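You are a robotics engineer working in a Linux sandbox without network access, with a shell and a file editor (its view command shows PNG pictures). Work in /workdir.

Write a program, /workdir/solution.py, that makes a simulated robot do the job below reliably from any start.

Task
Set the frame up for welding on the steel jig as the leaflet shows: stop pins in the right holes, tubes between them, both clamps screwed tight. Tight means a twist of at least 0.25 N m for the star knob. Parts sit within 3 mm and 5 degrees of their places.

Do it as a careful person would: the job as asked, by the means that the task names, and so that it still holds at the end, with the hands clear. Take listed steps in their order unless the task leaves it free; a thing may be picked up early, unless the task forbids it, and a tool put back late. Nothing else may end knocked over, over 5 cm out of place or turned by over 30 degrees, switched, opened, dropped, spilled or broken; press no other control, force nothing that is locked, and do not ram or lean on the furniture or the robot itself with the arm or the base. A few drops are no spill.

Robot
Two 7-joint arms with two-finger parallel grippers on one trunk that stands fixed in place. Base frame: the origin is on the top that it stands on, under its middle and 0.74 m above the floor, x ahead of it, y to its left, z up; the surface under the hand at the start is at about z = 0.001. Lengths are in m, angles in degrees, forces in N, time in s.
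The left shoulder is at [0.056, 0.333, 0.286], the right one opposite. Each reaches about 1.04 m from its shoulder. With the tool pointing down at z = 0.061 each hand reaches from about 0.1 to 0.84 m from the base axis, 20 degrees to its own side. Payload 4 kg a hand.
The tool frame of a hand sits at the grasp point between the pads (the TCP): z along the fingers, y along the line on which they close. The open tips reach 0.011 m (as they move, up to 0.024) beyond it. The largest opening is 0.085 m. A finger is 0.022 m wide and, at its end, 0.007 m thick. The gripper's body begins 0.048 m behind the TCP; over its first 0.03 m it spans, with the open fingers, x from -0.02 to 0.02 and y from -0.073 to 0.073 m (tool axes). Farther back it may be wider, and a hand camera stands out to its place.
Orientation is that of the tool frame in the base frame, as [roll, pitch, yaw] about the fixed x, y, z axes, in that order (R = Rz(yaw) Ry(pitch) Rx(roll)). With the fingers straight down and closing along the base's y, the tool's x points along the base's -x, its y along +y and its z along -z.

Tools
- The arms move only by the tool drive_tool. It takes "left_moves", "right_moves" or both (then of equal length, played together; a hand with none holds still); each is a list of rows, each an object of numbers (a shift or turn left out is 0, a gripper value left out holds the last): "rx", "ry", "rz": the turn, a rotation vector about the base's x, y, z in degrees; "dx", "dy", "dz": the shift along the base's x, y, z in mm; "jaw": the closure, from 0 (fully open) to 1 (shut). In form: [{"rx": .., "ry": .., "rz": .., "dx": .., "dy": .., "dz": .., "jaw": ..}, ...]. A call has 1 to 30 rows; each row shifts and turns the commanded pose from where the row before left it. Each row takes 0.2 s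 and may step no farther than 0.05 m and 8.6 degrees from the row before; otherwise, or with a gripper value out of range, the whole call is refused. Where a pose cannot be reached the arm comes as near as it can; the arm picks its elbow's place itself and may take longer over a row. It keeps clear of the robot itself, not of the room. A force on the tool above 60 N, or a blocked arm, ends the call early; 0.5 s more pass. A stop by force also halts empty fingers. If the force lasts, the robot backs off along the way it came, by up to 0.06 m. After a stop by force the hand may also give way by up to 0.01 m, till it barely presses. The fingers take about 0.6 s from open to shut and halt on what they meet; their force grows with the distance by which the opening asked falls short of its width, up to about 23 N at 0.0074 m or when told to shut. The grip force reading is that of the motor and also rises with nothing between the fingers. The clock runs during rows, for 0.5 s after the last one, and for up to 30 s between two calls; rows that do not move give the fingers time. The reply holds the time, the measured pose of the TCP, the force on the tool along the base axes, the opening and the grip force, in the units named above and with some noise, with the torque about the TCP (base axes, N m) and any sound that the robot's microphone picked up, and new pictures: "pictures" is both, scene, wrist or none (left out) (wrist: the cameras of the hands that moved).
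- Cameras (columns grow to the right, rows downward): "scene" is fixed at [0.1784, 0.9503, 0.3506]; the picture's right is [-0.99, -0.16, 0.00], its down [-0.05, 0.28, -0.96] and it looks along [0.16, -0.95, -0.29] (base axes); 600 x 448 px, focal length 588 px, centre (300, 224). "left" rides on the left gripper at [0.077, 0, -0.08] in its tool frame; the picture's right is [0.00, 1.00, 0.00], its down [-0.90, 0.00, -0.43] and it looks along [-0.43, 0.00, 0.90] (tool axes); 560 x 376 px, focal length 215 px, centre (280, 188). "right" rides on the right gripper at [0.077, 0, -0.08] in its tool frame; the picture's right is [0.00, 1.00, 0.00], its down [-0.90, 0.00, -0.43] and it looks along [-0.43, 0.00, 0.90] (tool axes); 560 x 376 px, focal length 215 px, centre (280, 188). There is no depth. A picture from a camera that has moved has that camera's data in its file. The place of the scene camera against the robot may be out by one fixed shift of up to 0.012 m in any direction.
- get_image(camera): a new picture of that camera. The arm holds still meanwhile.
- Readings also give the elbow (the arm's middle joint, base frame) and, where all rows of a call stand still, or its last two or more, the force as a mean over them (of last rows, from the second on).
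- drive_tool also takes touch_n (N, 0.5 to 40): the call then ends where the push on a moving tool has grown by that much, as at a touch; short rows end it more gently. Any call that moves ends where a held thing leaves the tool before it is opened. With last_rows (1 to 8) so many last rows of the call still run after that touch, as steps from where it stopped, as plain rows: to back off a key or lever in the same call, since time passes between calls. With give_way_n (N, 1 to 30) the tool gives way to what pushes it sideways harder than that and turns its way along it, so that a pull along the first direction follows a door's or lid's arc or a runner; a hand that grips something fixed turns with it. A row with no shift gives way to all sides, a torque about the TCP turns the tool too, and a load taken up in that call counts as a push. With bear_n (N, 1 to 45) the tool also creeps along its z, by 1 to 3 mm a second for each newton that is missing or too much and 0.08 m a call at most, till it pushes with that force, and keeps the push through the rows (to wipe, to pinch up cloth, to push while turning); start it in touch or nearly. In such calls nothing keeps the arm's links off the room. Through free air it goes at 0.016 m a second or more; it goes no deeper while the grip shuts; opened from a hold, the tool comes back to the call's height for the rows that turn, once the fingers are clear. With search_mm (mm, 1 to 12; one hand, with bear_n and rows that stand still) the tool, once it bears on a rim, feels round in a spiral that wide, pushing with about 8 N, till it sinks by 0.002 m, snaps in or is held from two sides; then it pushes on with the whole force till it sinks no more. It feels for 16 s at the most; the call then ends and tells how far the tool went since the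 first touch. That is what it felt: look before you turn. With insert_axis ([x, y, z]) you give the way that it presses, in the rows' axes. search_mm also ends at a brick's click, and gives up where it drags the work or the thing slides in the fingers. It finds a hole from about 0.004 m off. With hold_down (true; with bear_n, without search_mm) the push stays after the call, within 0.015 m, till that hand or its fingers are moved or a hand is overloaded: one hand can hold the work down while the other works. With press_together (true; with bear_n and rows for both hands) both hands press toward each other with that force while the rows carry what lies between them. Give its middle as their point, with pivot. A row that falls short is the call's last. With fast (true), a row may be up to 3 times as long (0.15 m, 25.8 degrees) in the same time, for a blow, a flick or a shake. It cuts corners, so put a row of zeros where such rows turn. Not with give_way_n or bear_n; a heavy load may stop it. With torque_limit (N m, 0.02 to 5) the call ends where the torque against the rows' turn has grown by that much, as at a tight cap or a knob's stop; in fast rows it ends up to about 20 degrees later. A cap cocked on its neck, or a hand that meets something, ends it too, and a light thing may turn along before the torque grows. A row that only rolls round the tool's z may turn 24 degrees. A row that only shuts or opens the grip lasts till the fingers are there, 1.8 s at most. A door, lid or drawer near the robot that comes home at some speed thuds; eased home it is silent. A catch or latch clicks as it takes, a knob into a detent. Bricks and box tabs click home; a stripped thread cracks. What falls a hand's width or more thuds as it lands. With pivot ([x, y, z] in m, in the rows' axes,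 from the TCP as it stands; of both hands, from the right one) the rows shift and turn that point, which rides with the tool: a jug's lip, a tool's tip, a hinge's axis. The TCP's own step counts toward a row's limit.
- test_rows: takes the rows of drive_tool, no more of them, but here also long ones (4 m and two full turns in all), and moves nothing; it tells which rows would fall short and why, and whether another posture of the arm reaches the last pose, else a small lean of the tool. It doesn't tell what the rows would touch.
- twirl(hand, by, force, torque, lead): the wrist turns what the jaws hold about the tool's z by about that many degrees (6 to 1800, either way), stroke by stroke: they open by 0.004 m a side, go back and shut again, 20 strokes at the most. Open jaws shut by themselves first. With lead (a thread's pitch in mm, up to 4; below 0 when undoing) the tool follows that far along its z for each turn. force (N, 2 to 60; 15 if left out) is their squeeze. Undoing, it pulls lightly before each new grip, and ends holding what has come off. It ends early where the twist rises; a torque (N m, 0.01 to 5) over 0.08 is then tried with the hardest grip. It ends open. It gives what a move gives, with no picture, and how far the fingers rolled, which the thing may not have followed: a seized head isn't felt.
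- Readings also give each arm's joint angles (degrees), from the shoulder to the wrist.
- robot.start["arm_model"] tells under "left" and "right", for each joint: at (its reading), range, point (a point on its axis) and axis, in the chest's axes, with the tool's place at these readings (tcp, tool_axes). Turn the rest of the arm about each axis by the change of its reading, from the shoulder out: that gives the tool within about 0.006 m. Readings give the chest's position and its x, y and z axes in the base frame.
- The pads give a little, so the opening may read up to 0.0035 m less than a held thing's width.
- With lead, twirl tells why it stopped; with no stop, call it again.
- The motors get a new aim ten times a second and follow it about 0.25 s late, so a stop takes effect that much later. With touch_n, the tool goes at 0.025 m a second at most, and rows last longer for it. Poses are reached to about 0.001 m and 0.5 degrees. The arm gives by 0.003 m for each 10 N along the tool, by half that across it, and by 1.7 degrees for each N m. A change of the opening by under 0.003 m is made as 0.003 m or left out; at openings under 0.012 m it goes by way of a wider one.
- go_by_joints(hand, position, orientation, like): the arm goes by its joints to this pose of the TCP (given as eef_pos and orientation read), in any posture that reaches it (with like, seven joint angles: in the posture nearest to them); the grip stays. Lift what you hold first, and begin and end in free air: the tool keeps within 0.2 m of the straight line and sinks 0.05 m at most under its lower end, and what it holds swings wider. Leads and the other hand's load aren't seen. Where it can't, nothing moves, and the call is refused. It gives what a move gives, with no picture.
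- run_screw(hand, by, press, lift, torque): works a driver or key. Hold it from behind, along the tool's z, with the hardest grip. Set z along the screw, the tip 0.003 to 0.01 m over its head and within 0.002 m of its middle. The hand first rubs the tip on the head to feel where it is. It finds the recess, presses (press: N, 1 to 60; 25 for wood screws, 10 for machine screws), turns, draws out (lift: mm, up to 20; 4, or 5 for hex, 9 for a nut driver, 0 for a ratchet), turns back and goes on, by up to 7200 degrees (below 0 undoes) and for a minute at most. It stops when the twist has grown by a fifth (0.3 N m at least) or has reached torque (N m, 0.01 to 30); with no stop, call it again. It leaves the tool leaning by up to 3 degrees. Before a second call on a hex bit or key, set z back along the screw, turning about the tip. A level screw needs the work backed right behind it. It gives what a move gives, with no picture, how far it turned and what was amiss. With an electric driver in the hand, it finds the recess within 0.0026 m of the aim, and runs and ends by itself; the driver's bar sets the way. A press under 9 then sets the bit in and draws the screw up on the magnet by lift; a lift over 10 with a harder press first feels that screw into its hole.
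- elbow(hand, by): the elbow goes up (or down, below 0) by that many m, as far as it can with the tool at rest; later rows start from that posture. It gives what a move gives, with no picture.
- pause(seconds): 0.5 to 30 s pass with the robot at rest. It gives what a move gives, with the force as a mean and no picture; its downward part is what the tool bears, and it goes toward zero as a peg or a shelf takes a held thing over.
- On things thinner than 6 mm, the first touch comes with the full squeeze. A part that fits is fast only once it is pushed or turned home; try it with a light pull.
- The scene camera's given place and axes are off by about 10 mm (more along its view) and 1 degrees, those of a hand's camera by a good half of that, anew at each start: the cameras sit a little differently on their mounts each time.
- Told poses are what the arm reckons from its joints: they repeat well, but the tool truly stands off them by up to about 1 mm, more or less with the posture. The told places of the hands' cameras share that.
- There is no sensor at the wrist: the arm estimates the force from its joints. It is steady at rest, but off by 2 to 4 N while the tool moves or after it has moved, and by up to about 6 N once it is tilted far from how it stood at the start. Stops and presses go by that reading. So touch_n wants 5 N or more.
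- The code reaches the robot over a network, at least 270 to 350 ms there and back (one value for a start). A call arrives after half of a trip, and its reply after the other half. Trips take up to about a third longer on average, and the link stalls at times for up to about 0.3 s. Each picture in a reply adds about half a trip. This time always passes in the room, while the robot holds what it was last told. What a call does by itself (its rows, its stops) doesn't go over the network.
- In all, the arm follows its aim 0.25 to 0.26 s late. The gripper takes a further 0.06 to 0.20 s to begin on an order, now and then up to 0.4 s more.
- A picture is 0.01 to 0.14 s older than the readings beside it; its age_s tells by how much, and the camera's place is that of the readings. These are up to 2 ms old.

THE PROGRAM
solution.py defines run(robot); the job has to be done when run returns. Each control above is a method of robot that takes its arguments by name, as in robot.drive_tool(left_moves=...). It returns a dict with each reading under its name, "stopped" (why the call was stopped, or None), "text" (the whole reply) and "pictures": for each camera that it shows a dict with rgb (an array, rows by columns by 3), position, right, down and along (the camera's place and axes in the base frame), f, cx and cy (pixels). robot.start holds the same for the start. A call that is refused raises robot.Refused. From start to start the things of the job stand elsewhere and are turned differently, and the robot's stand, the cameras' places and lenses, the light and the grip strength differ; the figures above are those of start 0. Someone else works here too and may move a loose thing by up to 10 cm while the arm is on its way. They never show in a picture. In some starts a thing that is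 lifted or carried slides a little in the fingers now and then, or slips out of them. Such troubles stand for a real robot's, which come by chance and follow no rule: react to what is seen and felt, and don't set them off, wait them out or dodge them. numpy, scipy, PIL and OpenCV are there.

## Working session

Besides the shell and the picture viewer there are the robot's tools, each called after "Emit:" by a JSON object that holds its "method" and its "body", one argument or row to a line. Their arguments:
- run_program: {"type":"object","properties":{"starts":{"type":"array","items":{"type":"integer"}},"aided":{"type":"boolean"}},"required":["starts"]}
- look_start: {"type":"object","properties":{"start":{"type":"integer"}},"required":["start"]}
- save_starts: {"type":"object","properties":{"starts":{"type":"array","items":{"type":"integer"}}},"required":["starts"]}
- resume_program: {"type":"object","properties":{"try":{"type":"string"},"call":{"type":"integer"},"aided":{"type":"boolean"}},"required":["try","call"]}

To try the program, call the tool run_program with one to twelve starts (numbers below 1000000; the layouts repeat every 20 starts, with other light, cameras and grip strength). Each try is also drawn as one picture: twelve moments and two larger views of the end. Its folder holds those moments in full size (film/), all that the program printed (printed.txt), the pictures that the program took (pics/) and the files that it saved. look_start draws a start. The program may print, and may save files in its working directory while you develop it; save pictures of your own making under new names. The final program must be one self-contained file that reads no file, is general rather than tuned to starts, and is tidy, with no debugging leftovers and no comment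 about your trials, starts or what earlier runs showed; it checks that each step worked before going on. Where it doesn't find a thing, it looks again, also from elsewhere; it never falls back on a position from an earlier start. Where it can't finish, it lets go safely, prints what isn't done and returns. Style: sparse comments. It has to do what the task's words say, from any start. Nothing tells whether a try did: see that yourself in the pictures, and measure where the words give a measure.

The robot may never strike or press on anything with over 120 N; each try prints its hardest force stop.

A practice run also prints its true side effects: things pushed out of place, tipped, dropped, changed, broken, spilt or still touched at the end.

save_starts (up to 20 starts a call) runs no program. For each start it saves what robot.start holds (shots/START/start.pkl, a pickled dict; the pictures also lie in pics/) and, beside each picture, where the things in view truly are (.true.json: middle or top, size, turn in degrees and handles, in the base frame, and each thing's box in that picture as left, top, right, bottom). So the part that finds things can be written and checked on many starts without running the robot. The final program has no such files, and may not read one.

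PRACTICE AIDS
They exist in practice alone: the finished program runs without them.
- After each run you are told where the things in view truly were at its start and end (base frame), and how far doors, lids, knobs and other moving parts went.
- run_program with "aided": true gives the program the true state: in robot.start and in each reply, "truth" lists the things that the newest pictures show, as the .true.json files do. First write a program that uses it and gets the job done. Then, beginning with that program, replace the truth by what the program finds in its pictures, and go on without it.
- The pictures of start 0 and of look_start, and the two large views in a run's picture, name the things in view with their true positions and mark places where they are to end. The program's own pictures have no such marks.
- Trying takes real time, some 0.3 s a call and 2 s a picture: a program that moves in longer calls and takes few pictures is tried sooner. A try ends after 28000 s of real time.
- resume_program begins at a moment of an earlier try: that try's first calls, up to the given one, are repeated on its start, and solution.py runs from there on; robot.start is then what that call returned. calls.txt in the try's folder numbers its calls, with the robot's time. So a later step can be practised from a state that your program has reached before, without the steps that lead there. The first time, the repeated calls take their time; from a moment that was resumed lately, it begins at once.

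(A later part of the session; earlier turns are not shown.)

View /workdir/scratch/m_right0.png

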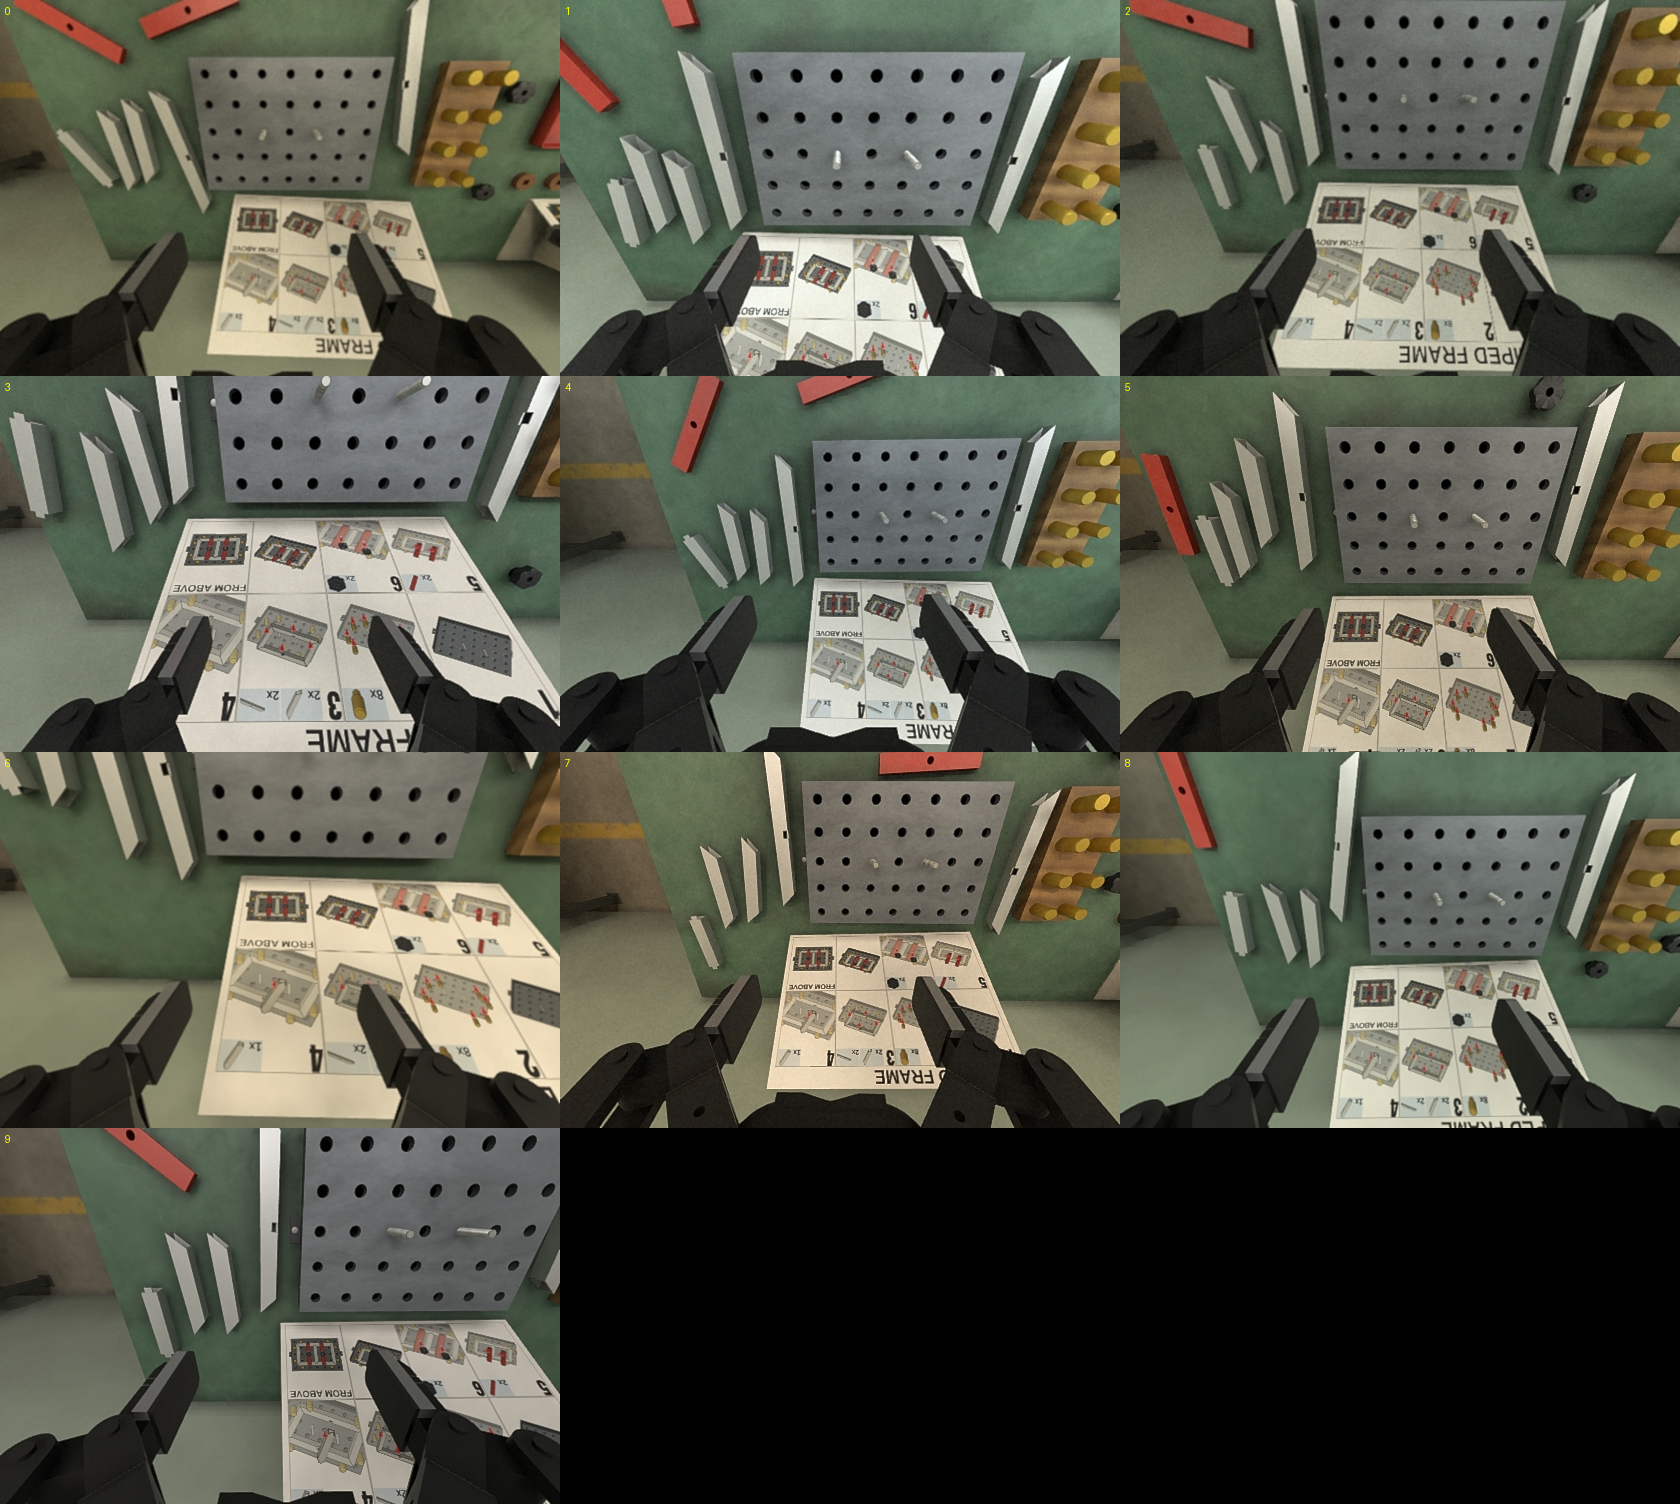

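View /workdir/scratch/m_scene0.png

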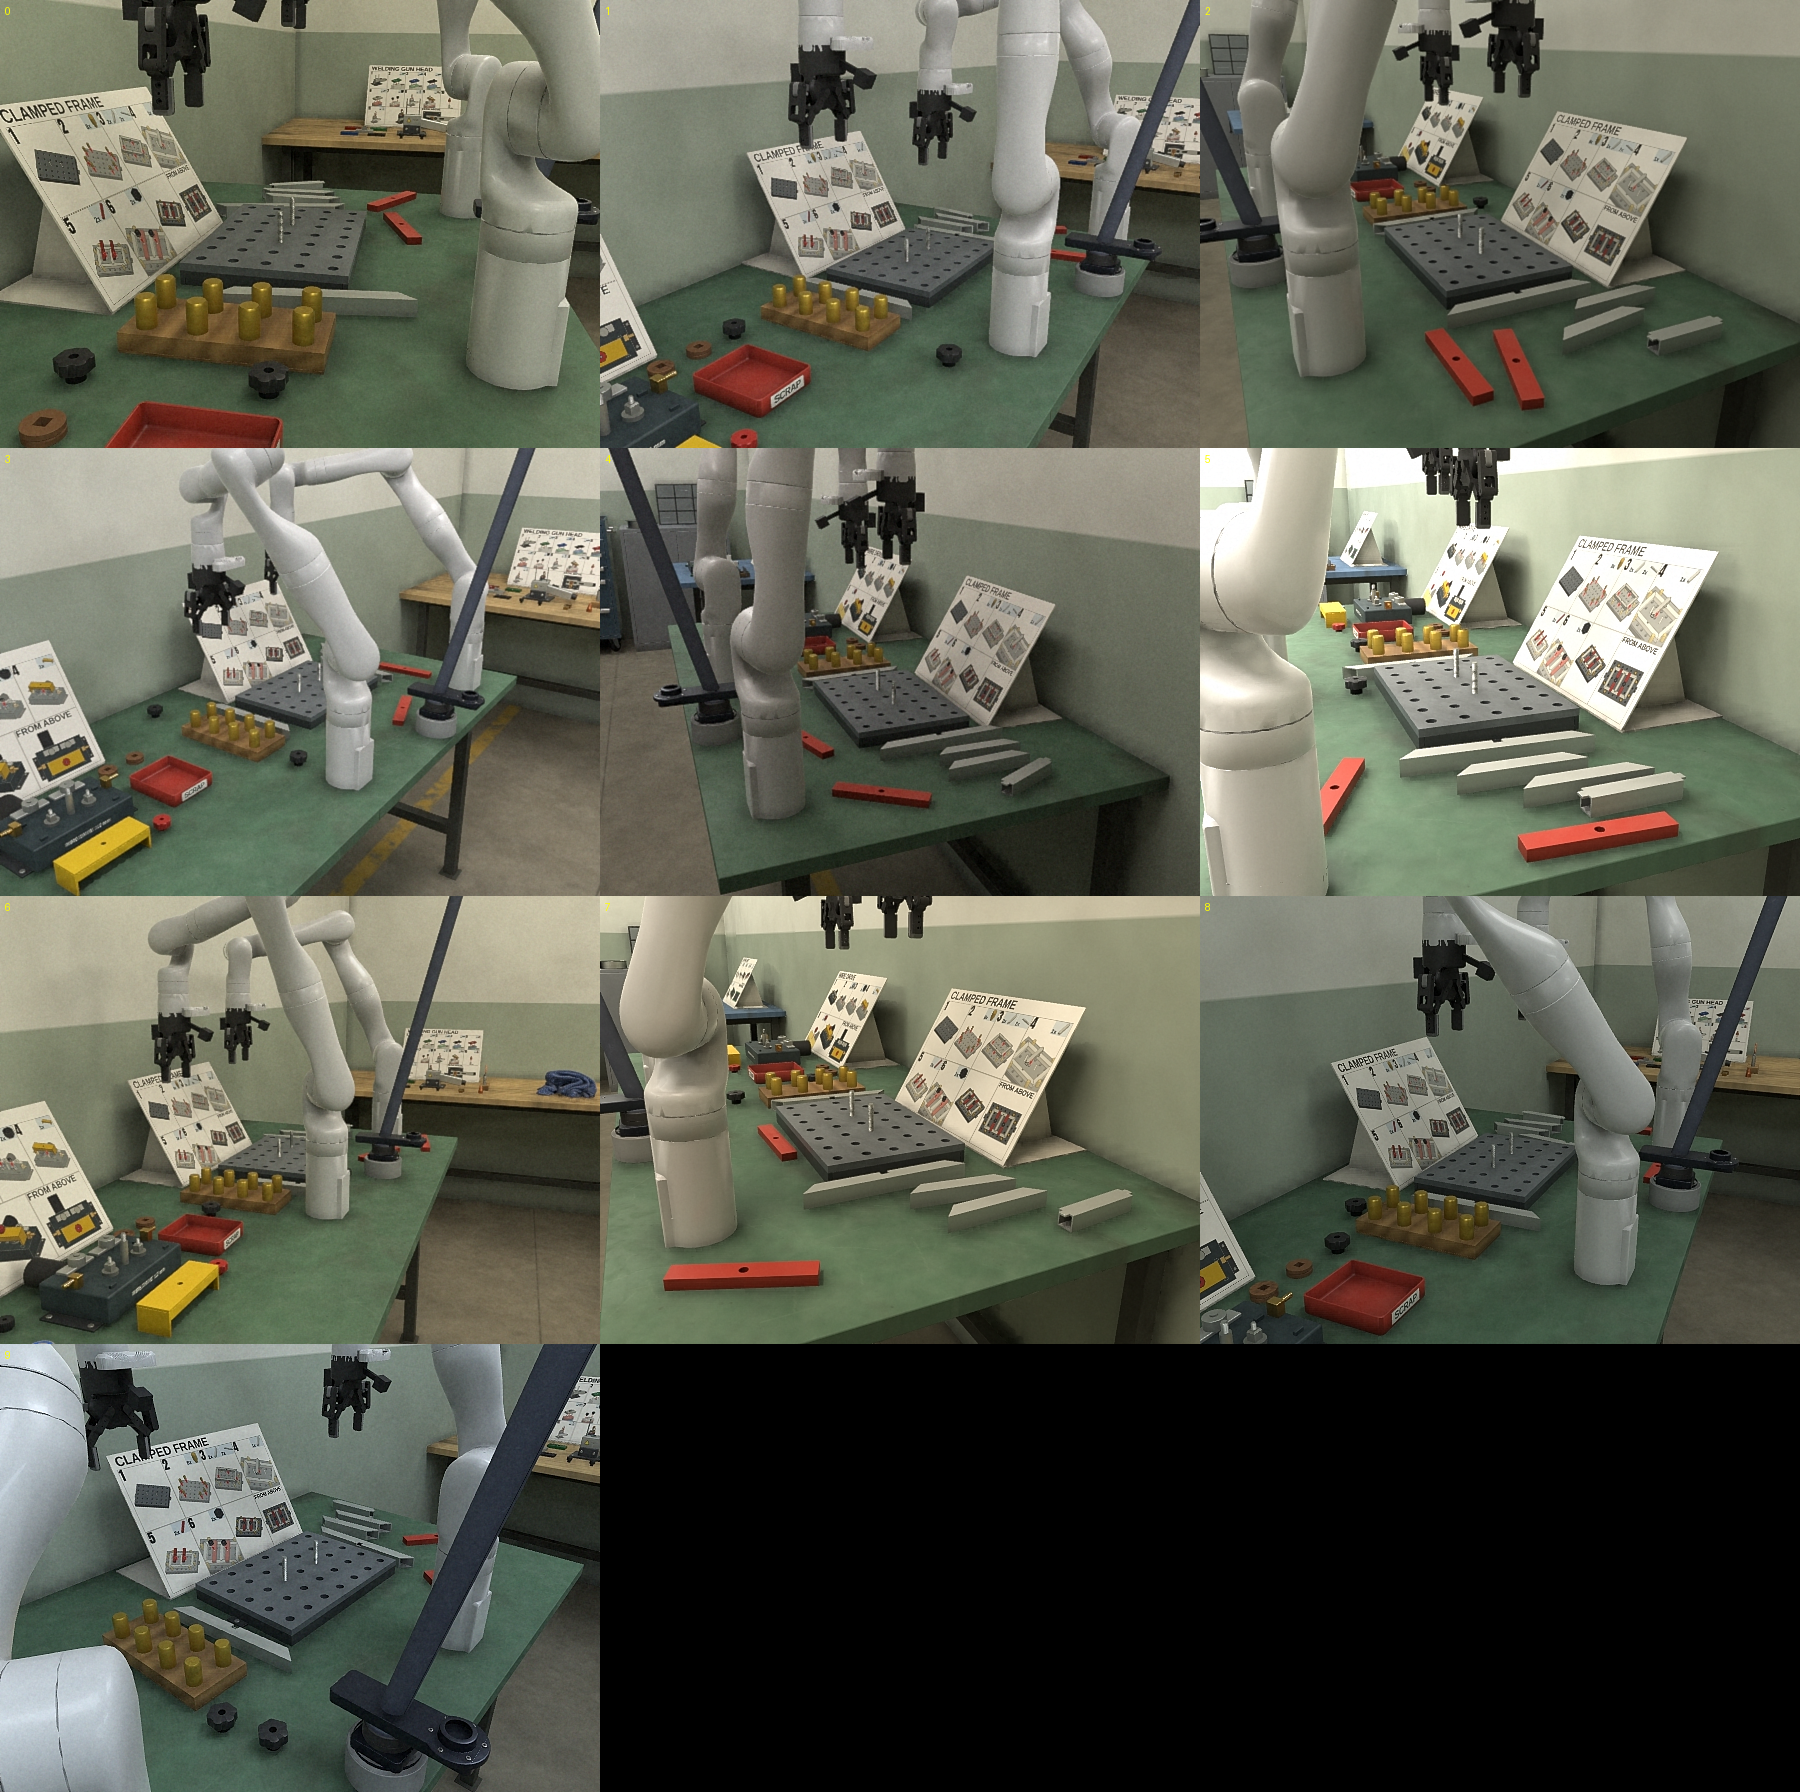

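```bash
cd /workdir; cat > scratch/m2.py <<'E'
import pickle, json, numpy as np, cv2
W=480;H=330;sc=300
M=np.full((H*5,W*4,3),255,np.uint8)
col={'stop pin':(200,160,0),'long tube':(90,90,90),'short tube':(0,0,200),'cross tube':(0,150,0),'clamp bar':(255,0,0),'star knob':(0,0,0)}
names=set()
for s in range(20):
    T={}
    for c in ['scene','right','left']:
        for t in json.load(open(f'shots/{s}/pics/000_{c}.true.json'))['things']:
            T[(t['name'],tuple(t['centre']))]=t; names.add(t['name'])
    ox,oy=(s%4)*W,(s//4)*H
    P=lambda x,y:(int(ox+W/2-y*sc),int(oy+H-60-x*sc))
    cv2.rectangle(M,(ox,oy),(ox+W,oy+H),(0,0,0),1)
    cv2.putText(M,str(s),(ox+5,oy+20),0,.6,(0,0,0),2)
    for y in(.33,-.33): cv2.circle(M,P(.06,y),int(.046*sc),(150,150,255),1)
    cv2.circle(M,P(0,0),int(.046*sc),(150,150,255),1)
    for t in T.values():
        a=np.radians(t['yaw']);R=np.array([[np.cos(a),-np.sin(a)],[np.sin(a),np.cos(a)]])
        q=np.array([[1,1],[1,-1],[-1,-1],[-1,1]])*np.array(t['size'][:2])/2@R.T+t['centre'][:2]
        cv2.polylines(M,[np.array([P(*p) for p in q])],True,col.get(t['name'],(255,0,255)),1)
        if t['name'] not in col: print(s,t)
    print(s,[ (t['centre'][:2]) for t in T.values() if t['name']=='star knob'], [(t['centre'][:2],t['yaw']) for t in T.values() if t['name']=='long tube'], [t['yaw'] for t in T.values() if t['name']=='short tube'])
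cv2.imwrite('scratch/lay.png',M[:,:,::-1]); print(names)
E
python3 scratch/m2.py
```

```text
0 [[0.518, 0.448]] [([0.296, 0.225], -172.0), ([0.438, -0.215], 13.0)] [1.0, 3.0]
1 [[0.49, 0.565]] [([0.395, 0.331], 180.0), ([0.389, -0.125], 1.0)] [-1.0, -3.0]
2 [[0.563, 0.232]] [([0.386, 0.141], -177.0), ([0.369, -0.316], 0.0)] [1.0, 8.0]
3 [[0.64, 0.346]] [([0.403, 0.239], 178.0), ([0.376, -0.231], -4.0)] [4.0, -4.0]
4 {'name': 'frame leaflet', 'centre': [0.641, 0.019, 0.133], 'size': [0.42, 0.193, 0.265], 'yaw': -92.0, 'tilt': 0, 'foot_top_z': [0.0, 0.265], 'box': [0, 203, 274, 376]}
4 [] [([0.373, 0.232], -177.0), ([0.412, -0.224], 1.0)] [-3.0, 1.0]
5 [[0.215, 0.234]] [([0.34, 0.324], -178.0), ([0.351, -0.133], -3.0)] [-3.0, -2.0]
6 [[0.293, 0.438]] [([0.164, 0.235], -180.0), ([0.307, -0.221], 7.0)] [3.0, -6.0]
7 [[0.202, 0.258]] [([0.4, 0.146], 177.0), ([0.335, -0.316], 1.0)] [-6.0, 3.0]
8 [[0.549, 0.321]] [([0.337, 0.231], -179.0), ([0.301, -0.208], 168.0)] [-4.0, 4.0]
9 [[0.134, 0.061]] [([0.346, -0.067], -175.0), ([0.376, -0.518], -2.0)] [4.0, 4.0]
10 [[0.471, 0.276]] [([0.288, 0.1], 177.0), ([0.276, -0.369], -2.0)] [-11.0, 4.0]
11 [[0.625, 0.305]] [([0.315, 0.279], 177.0), ([0.342, -0.19], -3.0)] [-2.0, -14.0]
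12 [[0.467, 0.233]] [([0.354, 0.035], -179.0), ([0.227, -0.445], 0.0)] [-4.0, -8.0]
13 [[0.172, 0.206]] [([0.366, 0.236], -174.0), ([0.459, -0.236], -1.0)] [3.0, 0.0]
14 [[0.616, 0.442]] [([0.351, 0.343], 177.0), ([0.394, -0.118], -2.0)] [4.0, -2.0]
15 [[0.647, 0.238]] [([0.359, 0.134], 179.0), ([0.314, -0.301], -12.0)] [3.0, -2.0]
16 [[0.394, 0.314]] [([0.321, 0.077], -167.0), ([0.343, -0.386], 1.0)] [4.0, -1.0]
17 [[0.225, 0.4]] [([0.416, 0.2], 179.0), ([0.359, -0.28], -5.0)] [-4.0, -178.0]
18 [[0.187, 0.162]] [([0.38, 0.344], 178.0), ([0.389, -0.133], -1.0)] [1.0, 3.0]
19 {'name': 'frame leaflet', 'centre': [0.651, 0.004, 0.133], 'size': [0.42, 0.193, 0.265], 'yaw': -90.0, 'tilt': 0, 'foot_top_z': [0.0, 0.265], 'box': [0, 213, 273, 376]}
19 [] [([0.356, 0.238], 176.0), ([0.375, -0.223], -8.0)] [5.0, 1.0]
{'short tube', 'cross tube', 'clamp bar', 'stop pin', 'frame leaflet', 'long tube', 'star knob'}
```

View /workdir/scratch/lay.png

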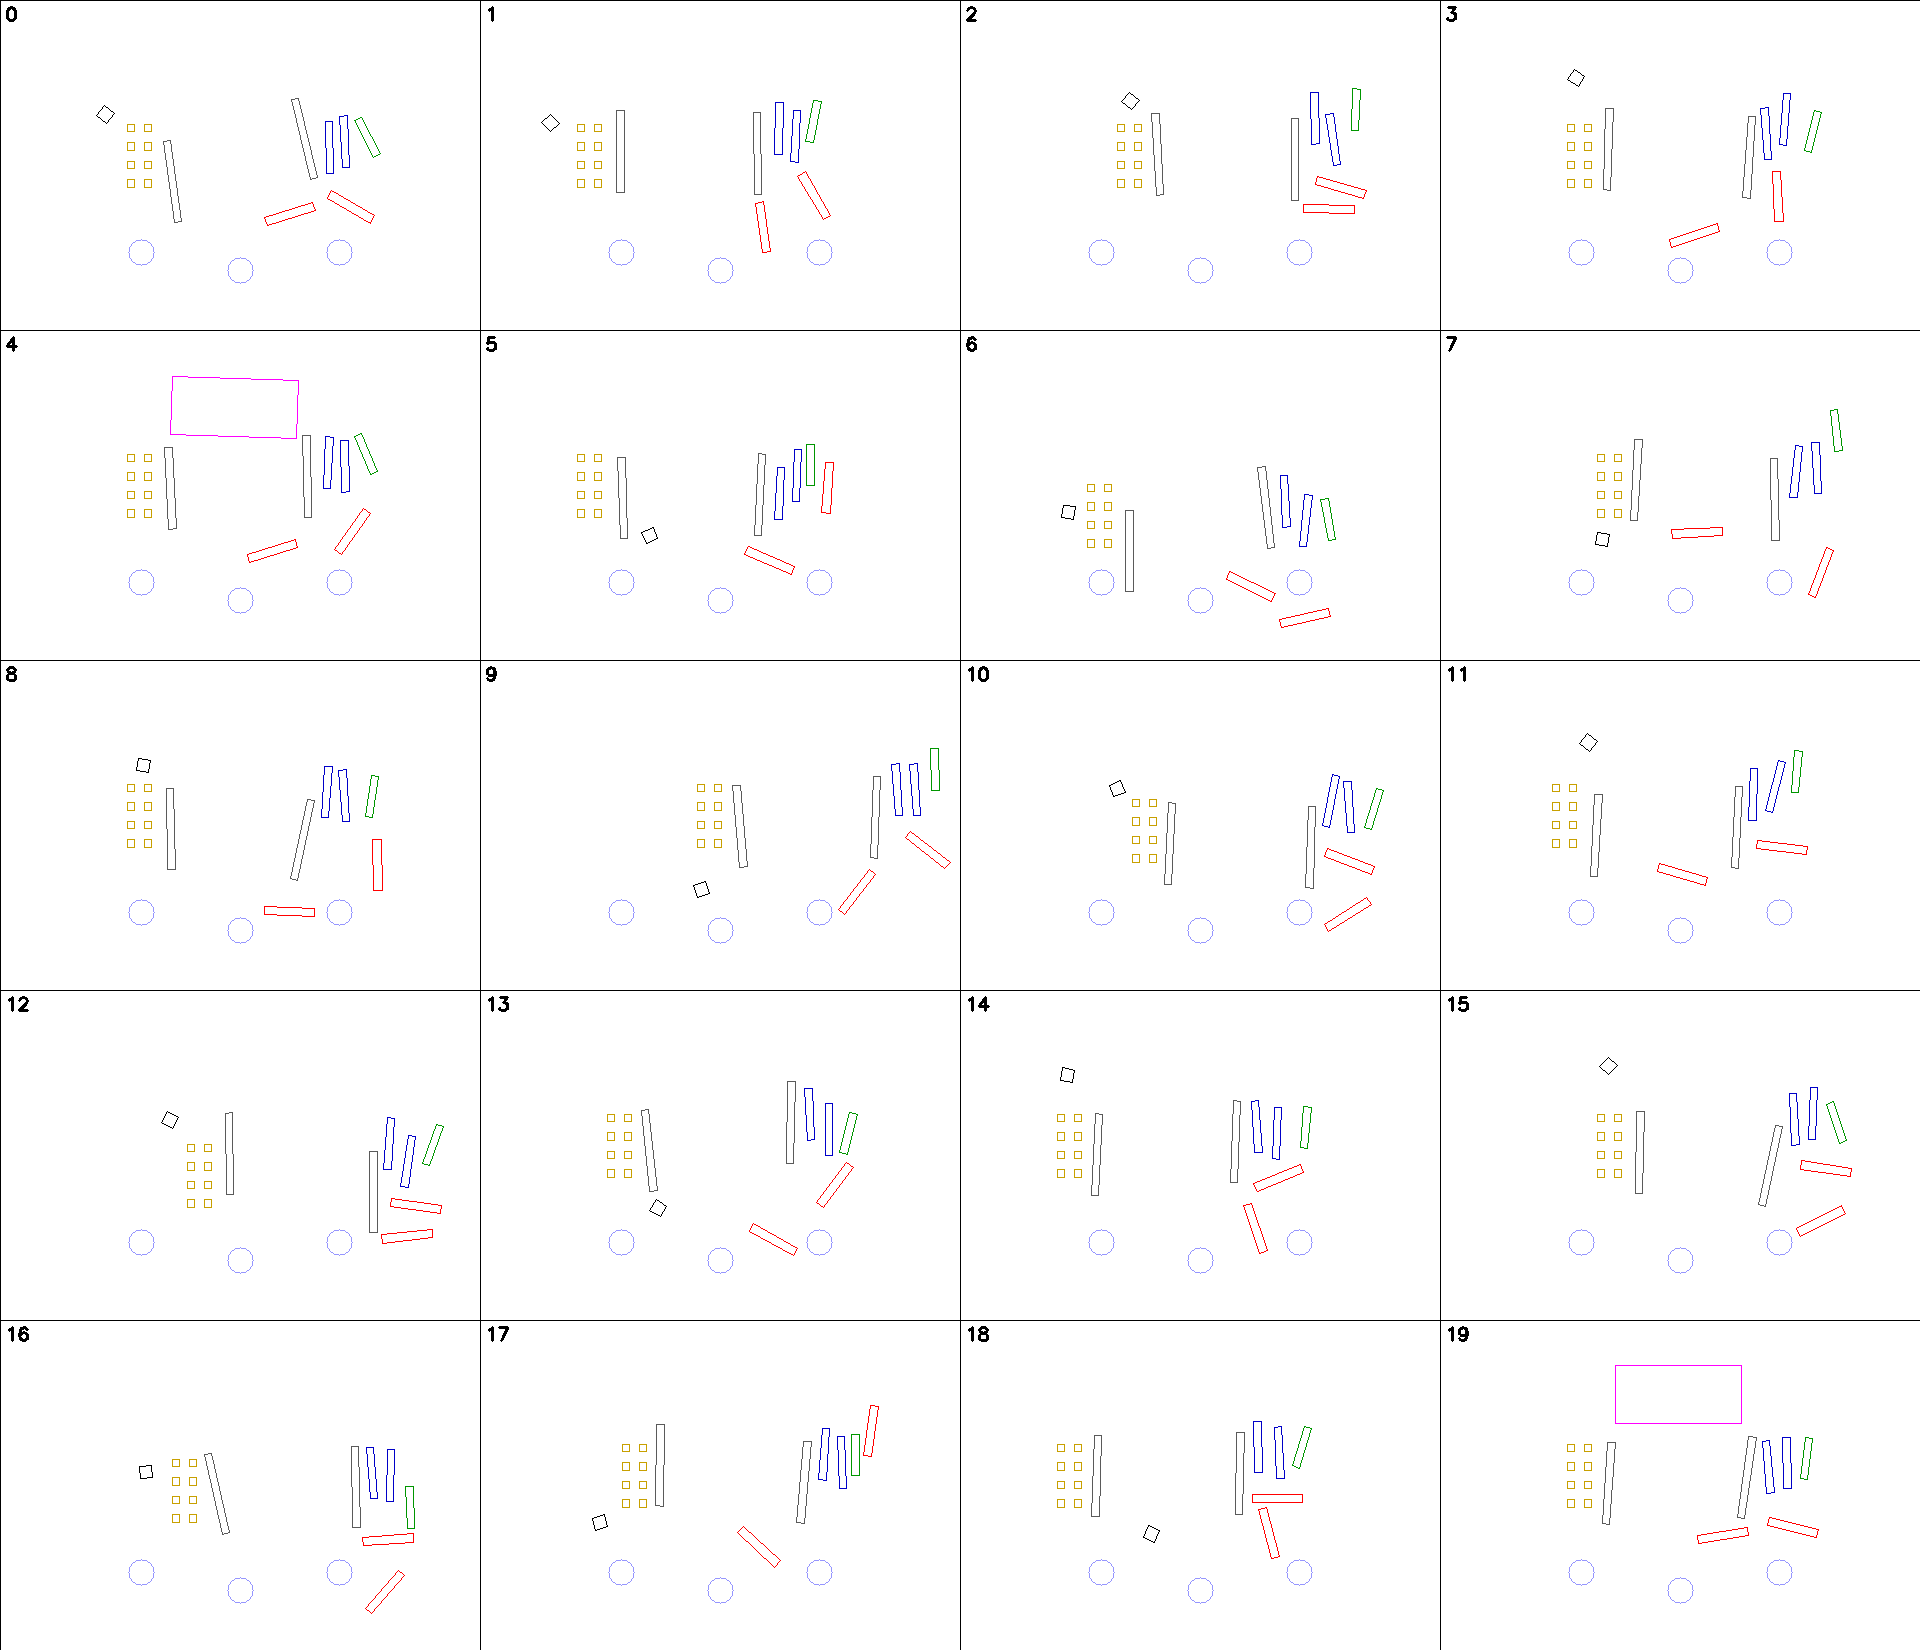

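```bash
cd /workdir; cat > scratch/base0.py <<'E'
import numpy as np, pickle
from scipy.spatial.transform import Rotation as Rot

def down(yaw, lean=0.0):
    return Rot.from_euler('z', yaw, degrees=True) * Rot.from_euler('y', -lean, degrees=True) * Rot.from_euler('xyz', [180, 0, 180], degrees=True)

class R:
    def __init__(s, robot):
        s.r = robot; s.last = robot.start; s.n = 0
    def pose(s, h):
        return np.array(s.last[h+'_eef_pos']), Rot.from_euler('xyz', s.last[h+'_orientation'], degrees=True)
    def rows(s, h, p, q, step=0.04, turn=8.0, jaw=None):
        p0, q0 = s.pose(h)
        d = (np.array(p)-p0)*1000; rv = (q*q0.inv()).as_rotvec(degrees=True) if q is not None else np.zeros(3)
        n = int(max(1, np.ceil(np.linalg.norm(d)/1000/step), np.ceil(np.linalg.norm(rv)/turn)))
        row = dict(dx=d[0]/n, dy=d[1]/n, dz=d[2]/n, rx=rv[0]/n, ry=rv[1]/n, rz=rv[2]/n)
        row = {k: float(v) for k, v in row.items()}
        if jaw is not None: row['jaw'] = jaw
        return [dict(row) for _ in range(n)]
    def go(s, h, p, q=None, step=0.04, jaw=None, **kw):
        rows = s.rows(h, p, q, step, jaw=jaw)
        while rows:
            s.last = s.r.drive_tool(**{h+'_moves': rows[:30]}, **kw); rows = rows[30:]
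            if s.last['stopped']: print('stopped', s.last['stopped']); break
        print(h, np.round(p,4), '->', s.last[h+'_eef_pos'], s.last[h+'_orientation'], s.last[h+'_wrist_force'], s.last[h+'_joint angles'], s.last['clock'])
        return s.last
    def pic(s, h, tag=None):
        r = s.r.get_image(camera=h)
        s.n += 1
        pickle.dump(dict(r), open(f'p{s.n:03d}_{tag or h}.pkl', 'wb'))
        return r
E
cat scratch/base0.py > solution.py; cat >> solution.py <<'E'

def run(robot):
    print([m for m in dir(robot) if not m.startswith('_')])
    s = R(robot)
    q = down(0, 37)
    nrm = np.array([-0.89, 0, 0.45]); up = np.array([0.45, 0, 0.89])
    foot = np.array([0.545, 0, 0.0])
    def view(y, hgt, dist):
        cam = foot + up*hgt + nrm*dist + [0, y, 0]
        tcp = cam - q.apply([0.077, 0, -0.08])
        s.go('right', tcp, q)
        s.pic('right')
    s.go('right', [0.38, -0.02, 0.33], q)
    view(0, 0.25, 0.30)
    for y in (0.15, 0.05, -0.05, -0.15): view(y, 0.22, 0.17)
    for y in (-0.15, -0.05, 0.05, 0.15): view(y, 0.125, 0.18)
    print(s.last['text'])
    s.go('right', [0.4, 0, 0.25], down(0))
    r = s.pic('right')
    print(r['text']); print(r.keys())
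    print(robot.test_rows(right_moves=[{'dx': 500}]))
    print(robot.test_rows(right_moves=[{'dx': 50}, {'rz': 170}]))
E
```

```text
(no output)
```

Emit:
{"method": "run_program", "body": {
  "starts": [0],
  "aided": true
}}

```text
start 0: the program ran to its end; ended at 26 s after 23 calls; force stops 0; side effects: none; picture: runs/003_start0/film.png
truly, at the start (base frame, m): stop pin middle [0.288, 0.364, 0.035], turned -90.0 degrees; stop pin middle [0.35, 0.364, 0.035], turned -90.0 degrees; stop pin middle [0.412, 0.364, 0.035], turned -90.0 degrees; stop pin middle [0.474, 0.364, 0.035], turned -90.0 degrees; stop pin middle [0.288, 0.306, 0.035], turned -90.0 degrees; stop pin middle [0.35, 0.306, 0.035], turned -90.0 degrees; stop pin middle [0.412, 0.306, 0.035], turned -90.0 degrees; stop pin middle [0.474, 0.306, 0.035], turned -90.0 degrees; long tube middle [0.296, 0.225, 0.013], turned -172.0 degrees; short tube middle [0.409, -0.299, 0.013], turned 1.0 degrees; long tube middle [0.438, -0.215, 0.013], turned 13.0 degrees; short tube middle [0.427, -0.349, 0.013], turned 3.0 degrees; cross tube middle [0.442, -0.425, 0.013], turned -62.0 degrees; clamp bar middle [0.187, -0.166, 0.008], turned 108.0 degrees; clamp bar middle [0.21, -0.37, 0.008], turned -120.0 degrees; star knob middle [0.518, 0.448, 0.014], turned 143.0 degrees
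truly, at the end (base frame, m): stop pin middle [0.288, 0.364, 0.035], turned -90.0 degrees; stop pin middle [0.35, 0.364, 0.035], turned -90.0 degrees; stop pin middle [0.412, 0.364, 0.035], turned -90.0 degrees; stop pin middle [0.474, 0.364, 0.035], turned -90.0 degrees; stop pin middle [0.288, 0.306, 0.035], turned -90.0 degrees; stop pin middle [0.35, 0.306, 0.035], turned -90.0 degrees; stop pin middle [0.412, 0.306, 0.035], turned -90.0 degrees; stop pin middle [0.474, 0.306, 0.035], turned -90.0 degrees; long tube middle [0.296, 0.225, 0.013], turned -172.0 degrees; short tube middle [0.409, -0.299, 0.013], turned 1.0 degrees; long tube middle [0.438, -0.215, 0.013], turned 13.0 degrees; short tube middle [0.427, -0.349, 0.013], turned 3.0 degrees; cross tube middle [0.442, -0.425, 0.013], turned -62.0 degrees; clamp bar middle [0.187, -0.166, 0.008], turned 108.0 degrees; clamp bar middle [0.21, -0.37, 0.008], turned -120.0 degrees; star knob middle [0.518, 0.448, 0.014], turned 143.0 degrees
posture of the arm reaches the last pose)', 'right hand would fall short': 'row 2 (row 2: joint 6, 7 at its end (1 is at the shoulder); short by 0.002 m and 82.0 degrees; another posture of the arm reaches the last pose)', 'truth': [{'name': 'stop pin', 'centre': [0.288, 0.364, 0.035], 'size': [0.025, 0.025, 0.058], 'yaw': -90.0, 'tilt': 0, 'foot_top_z': [0.006, 0.064]}, {'name': 'stop pin', 'centre': [0.35, 0.364, 0.035], 'size': [0.025, 0.025, 0.058], 'yaw': -90.0, 'tilt': 0, 'foot_top_z': [0.006, 0.064]}, {'name': 'stop pin', 'centre': [0.412, 0.364, 0.035], 'size': [0.025, 0.025, 0.058], 'yaw': -90.0, 'tilt': 0, 'foot_top_z': [0.006, 0.064]}, {'name': 'stop pin', 'centre': [0.474, 0.364, 0.035], 'size': [0.025, 0.025, 0.058], 'yaw': -90.0, 'tilt': 0, 'foot_top_z': [0.006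, 0.064]}, {'name': 'stop pin', 'centre': [0.288, 0.306, 0.035], 'size': [0.025, 0.025, 0.058], 'yaw': -90.0, 'tilt': 0, 'foot_top_z': [0.006, 0.064]}, {'name': 'stop pin', 'centre': [0.35, 0.306, 0.035], 'size': [0.025, 0.025, 0.058], 'yaw': -90.0, 'tilt': 0, 'foot_top_z': [0.006, 0.064]}, {'name': 'stop pin', 'centre': [0.412, 0.306, 0.035], 'size': [0.025, 0.025, 0.058], 'yaw': -90.0, 'tilt': 0, 'foot_top_z': [0.006, 0.064]}, {'name': 'stop pin', 'centre': [0.474, 0.306, 0.035], 'size': [0.025, 0.025, 0.058], 'yaw': -90.0, 'tilt': 0, 'foot_top_z': [0.006, 0.064]}, {'name': 'long tube', 'centre': [0.296, 0.225, 0.013], 'size': [0.272, 0.025, 0.025], 'yaw': -172.0, 'tilt': 0, 'foot_top_z': [0.0, 0.025]}, {'name': 'short tube', 'centre': [0.409, -0.299, 0.013], 'size': [0.172, 0.025, 0.025], 'yaw': 1.0, 'tilt': 0, 'foot_top_z': [0.0, 0.025]}, {'name': 'long tube', 'centre': [0.438, -0.215, 0.013], 'size': [0.272, 0.025, 0.025], 'yaw': 13.0, 'tilt': 0, 'foot_top_z': [0.0, 0.025]}, {'name': 'short tube', 'centre': [0.427, -0.349, 0.013], 'size': [0.172, 0.025, 0.025], 'yaw': 3.0, 'tilt': 0, 'foot_top_z': [0.0, 0.025]}, {'name': 'cross tube', 'centre': [0.442, -0.425, 0.013], 'size': [0.025, 0.138, 0.025], 'yaw': -62.0, 'tilt': 0, 'foot_top_z': [0.0, 0.025]}, {'name': 'clamp bar', 'centre': [0.187, -0.166, 0.008], 'size': [0.168, 0.028, 0.015], 'yaw': 108.0, 'tilt': 0, 'foot_top_z': [0.0, 0.015]}, {'name': 'clamp bar', 'centre': [0.21, -0.37, 0.008], 'size': [0.168, 0.028, 0.015], 'yaw': -120.0, 'tilt': 0, 'foot_top_z': [0.0, 0.015]}, {'name': 'star knob', 'centre': [0.518, 0.448, 0.014], 'size': [0.041, 0.041, 0.027], 'yaw': 143.0, 'tilt': 0, 'foot_top_z': [0.0, 0.027]}], 'pictures': {}}
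```

```bash
cd /workdir; ls runs/003_start0 runs/003_start0/pics runs/003_start0/film; cut -c1-600 runs/003_start0/printed.txt | grep -v "^left_\|^right_\|^chest"; head -30 runs/003_start0/calls.txt | cut -c1-200
```

```text
runs/003_start0:
calls.txt
film
film.png
p001_right.pkl
p002_right.pkl
p003_right.pkl
p004_right.pkl
p005_right.pkl
p006_right.pkl
p007_right.pkl
p008_right.pkl
p009_right.pkl
p010_right.pkl
pics
printed.txt
solution.py

runs/003_start0/film:
00_0s.png
01_0s.png
02_6s.png
03_6s.png
04_13s.png
05_13s.png
06_19s.png
07_19s.png
08_24s.png
09_24s.png
10_26s.png
11_26s.png

runs/003_start0/pics:
000_left.json
000_left.png
000_right.json
000_right.png
000_scene.json
000_scene.png
003_right.json
003_right.png
006_right.json
006_right.png
008_right.json
008_right.png
010_right.json
010_right.png
013_right.json
013_right.png
015_right.json
015_right.png
017_right.json
017_right.png
020_right.json
020_right.png
022_right.json
022_right.png
025_right.json
025_right.png
['Refused', 'start']
right [ 0.38 -0.02  0.33] -> [0.3805, -0.0204, 0.3308] [-179.8, 36.9, -179.8] [3.2, 0.9, -1.4] [67.7, 6.8, 1.6, 106.7, 40.5, 57.2, 94.2] 1.9
right [0.5001 0.     0.3399] -> [0.5003, 0.0001, 0.3395] [179.8, 37.0, 179.8] [0.0, 2.4, -2.5] [55.5, 16.4, 4.4, 92.7, 35.1, 51.7, 110.8] 3.6
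right [0.6023 0.15   0.2547] -> [0.6026, 0.1508, 0.2543] [179.8, 37.1, 179.7] [1.1, 0.8, -2.3] [55.2, 44.5, 4.0, 61.1, 32.2, 55.0, 112.6] 6.2
right [0.6023 0.05   0.2547] -> [0.6009, 0.0494, 0.2556] [179.8, 37.1, -180.0] [1.8, 1.4, -2.2] [50.6, 33.7, 6.3, 81.5, 33.7, 42.7, 113.3] 8.4
right [ 0.6023 -0.05    0.2547] -> [0.6024, -0.05, 0.2543] [179.8, 37.0, 179.9] [2.6, -0.4, -1.9] [42.2, 25.8, 6.1, 95.5, 35.7, 33.2, 116.8] 10.4
right [ 0.6023 -0.15    0.2547] -> [0.6023, -0.1494, 0.2548] [-179.9, 37.0, -179.9] [2.9, 0.9, -0.4] [29.8, 19.6, 4.1, 105.3, 34.7, 25.3, 126.0] 12.6
right [ 0.5507 -0.15    0.1747] -> [0.5518, -0.1502, 0.1748] [-179.9, 37.0, -180.0] [1.9, 1.5, -2.5] [51.8, 24.5, 28.3, 120.5, 50.9, 7.4, 102.0] 14.8
right [ 0.5507 -0.05    0.1747] -> [0.55, -0.0498, 0.1741] [-179.7, 36.9, -180.0] [2.0, 2.0, -2.8] [57.3, 29.6, 20.5, 109.4, 45.1, 19.7, 98.3] 16.9
right [0.5507 0.05   0.1747] -> [0.5501, 0.0499, 0.1746] [-179.6, 36.9, -179.9] [3.8, -1.1, -0.8] [61.2, 36.5, 15.5, 94.5, 38.3, 31.3, 99.5] 19.1
right [0.5507 0.15   0.1747] -> [0.5514, 0.1496, 0.1744] [-179.9, 37.0, -179.6] [2.4, 0.1, -2.5] [63.9, 45.2, 12.1, 76.0, 33.0, 42.6, 102.2] 21.3
clock: 21.3
right joints allow a turn about the tool's z of: [340.0, -90.0]
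right [0.4  0.   0.25] -> [0.4001, 0.0012, 0.2514] [179.3, 0.5, 179.8] [3.9, 1.4, -2.2] [37.7, 25.0, -9.5, 85.2, 4.2, 69.3, 132.1] 24.1
taken
dict_keys(['stopped', 'text', 'taken', 'truth', 'pictures'])
{'stopped': None, 'text': 'right hand would fall short: row 1 (row 1: joint 4 at its end (1 is at the shoulder); short by 0.241 m and 0.0 degrees; no clear posture reaches the last pose from here)', 'right hand would fall short': 'row 1 (row 1: joint 4 at its end (1 is at the shoulder); short by 0.241 m and 0.0 degrees; no clear posture reaches the last pose from here)', 'truth': [{'name': 'stop pin', 'centre': [0.288, 0.364, 0.035], 'size': [0.025, 0.025, 0.058], 'yaw': -90.0, 'tilt': 0, 'foot_top_z': [0.006, 0.064]}, {'name': 'stop pin', 'centre': [0.35, 0.364, 0.035], 'size': [0.025, 0.025,
{'stopped': None, 'text': 'right hand would fall short: row 2 (row 2: joint 6, 7 at its end (1 is at the shoulder); short by 0.002 m and 82.0 degrees; another posture of the arm reaches the last pose)', 'right hand would fall short': 'row 2 (row 2: joint 6, 7 at its end (1 is at the shoulder); short by 0.002 m and 82.0 degrees; another posture of the arm reaches the last pose)', 'truth': [{'name': 'stop pin', 'centre': [0.288, 0.364, 0.035], 'size': [0.025, 0.025, 0.058], 'yaw': -90.0, 'tilt': 0, 'foot_top_z': [0.006, 0.064]}, {'name': 'stop pin', 'centre': [0.35, 0.364, 0.035], 'size': [0.025
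1 1.9 s drive_tool
2 3.6 s drive_tool
3 4.0 s get_image
4 6.2 s drive_tool
5 6.7 s get_image
6 8.4 s drive_tool
7 8.8 s get_image
8 10.4 s drive_tool
9 10.8 s get_image
10 12.6 s drive_tool
11 13.0 s get_image
12 14.8 s drive_tool
13 15.2 s get_image
14 16.9 s drive_tool
15 17.5 s get_image
16 19.1 s drive_tool
17 19.7 s get_image
18 21.3 s drive_tool
19 21.8 s get_image
20 24.1 s drive_tool
21 24.5 s get_image
22 25.1 s test_rows
23 25.5 s test_rows
```

View /workdir/runs/003_start0/film.png

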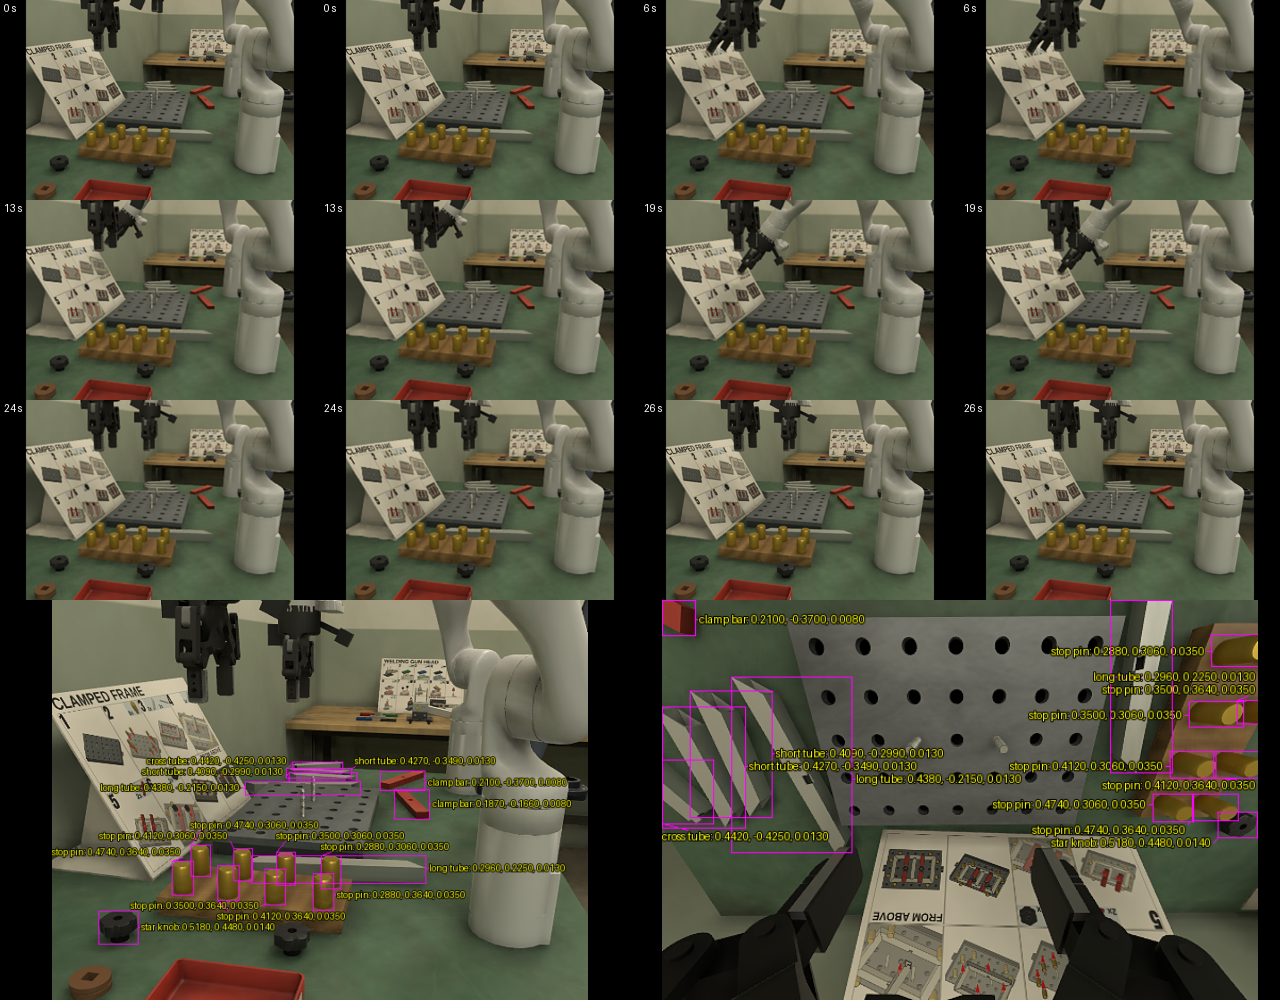

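```bash
cd /workdir; cat > scratch/leaf.py <<'E'
import cv2, numpy as np, glob
fs=sorted(glob.glob('runs/003_start0/pics/0*_right.png'))[2:10]
order=[0,1,2,3,7,6,5,4]
T=[]
for i in order:
    im=cv2.imread(fs[i])[::-1,::-1]
    im=im[126:376,170:390]
    T.append(cv2.resize(im,None,fx=3.6,fy=3.6,interpolation=cv2.INTER_CUBIC))
cv2.imwrite('scratch/leafA.png',np.vstack([np.hstack(T[:2]),np.hstack(T[2:4])]))
cv2.imwrite('scratch/leafB.png',np.vstack([np.hstack(T[4:6]),np.hstack(T[6:8])]))
E
python3 scratch/leaf.py
```

```text
(no output)
```

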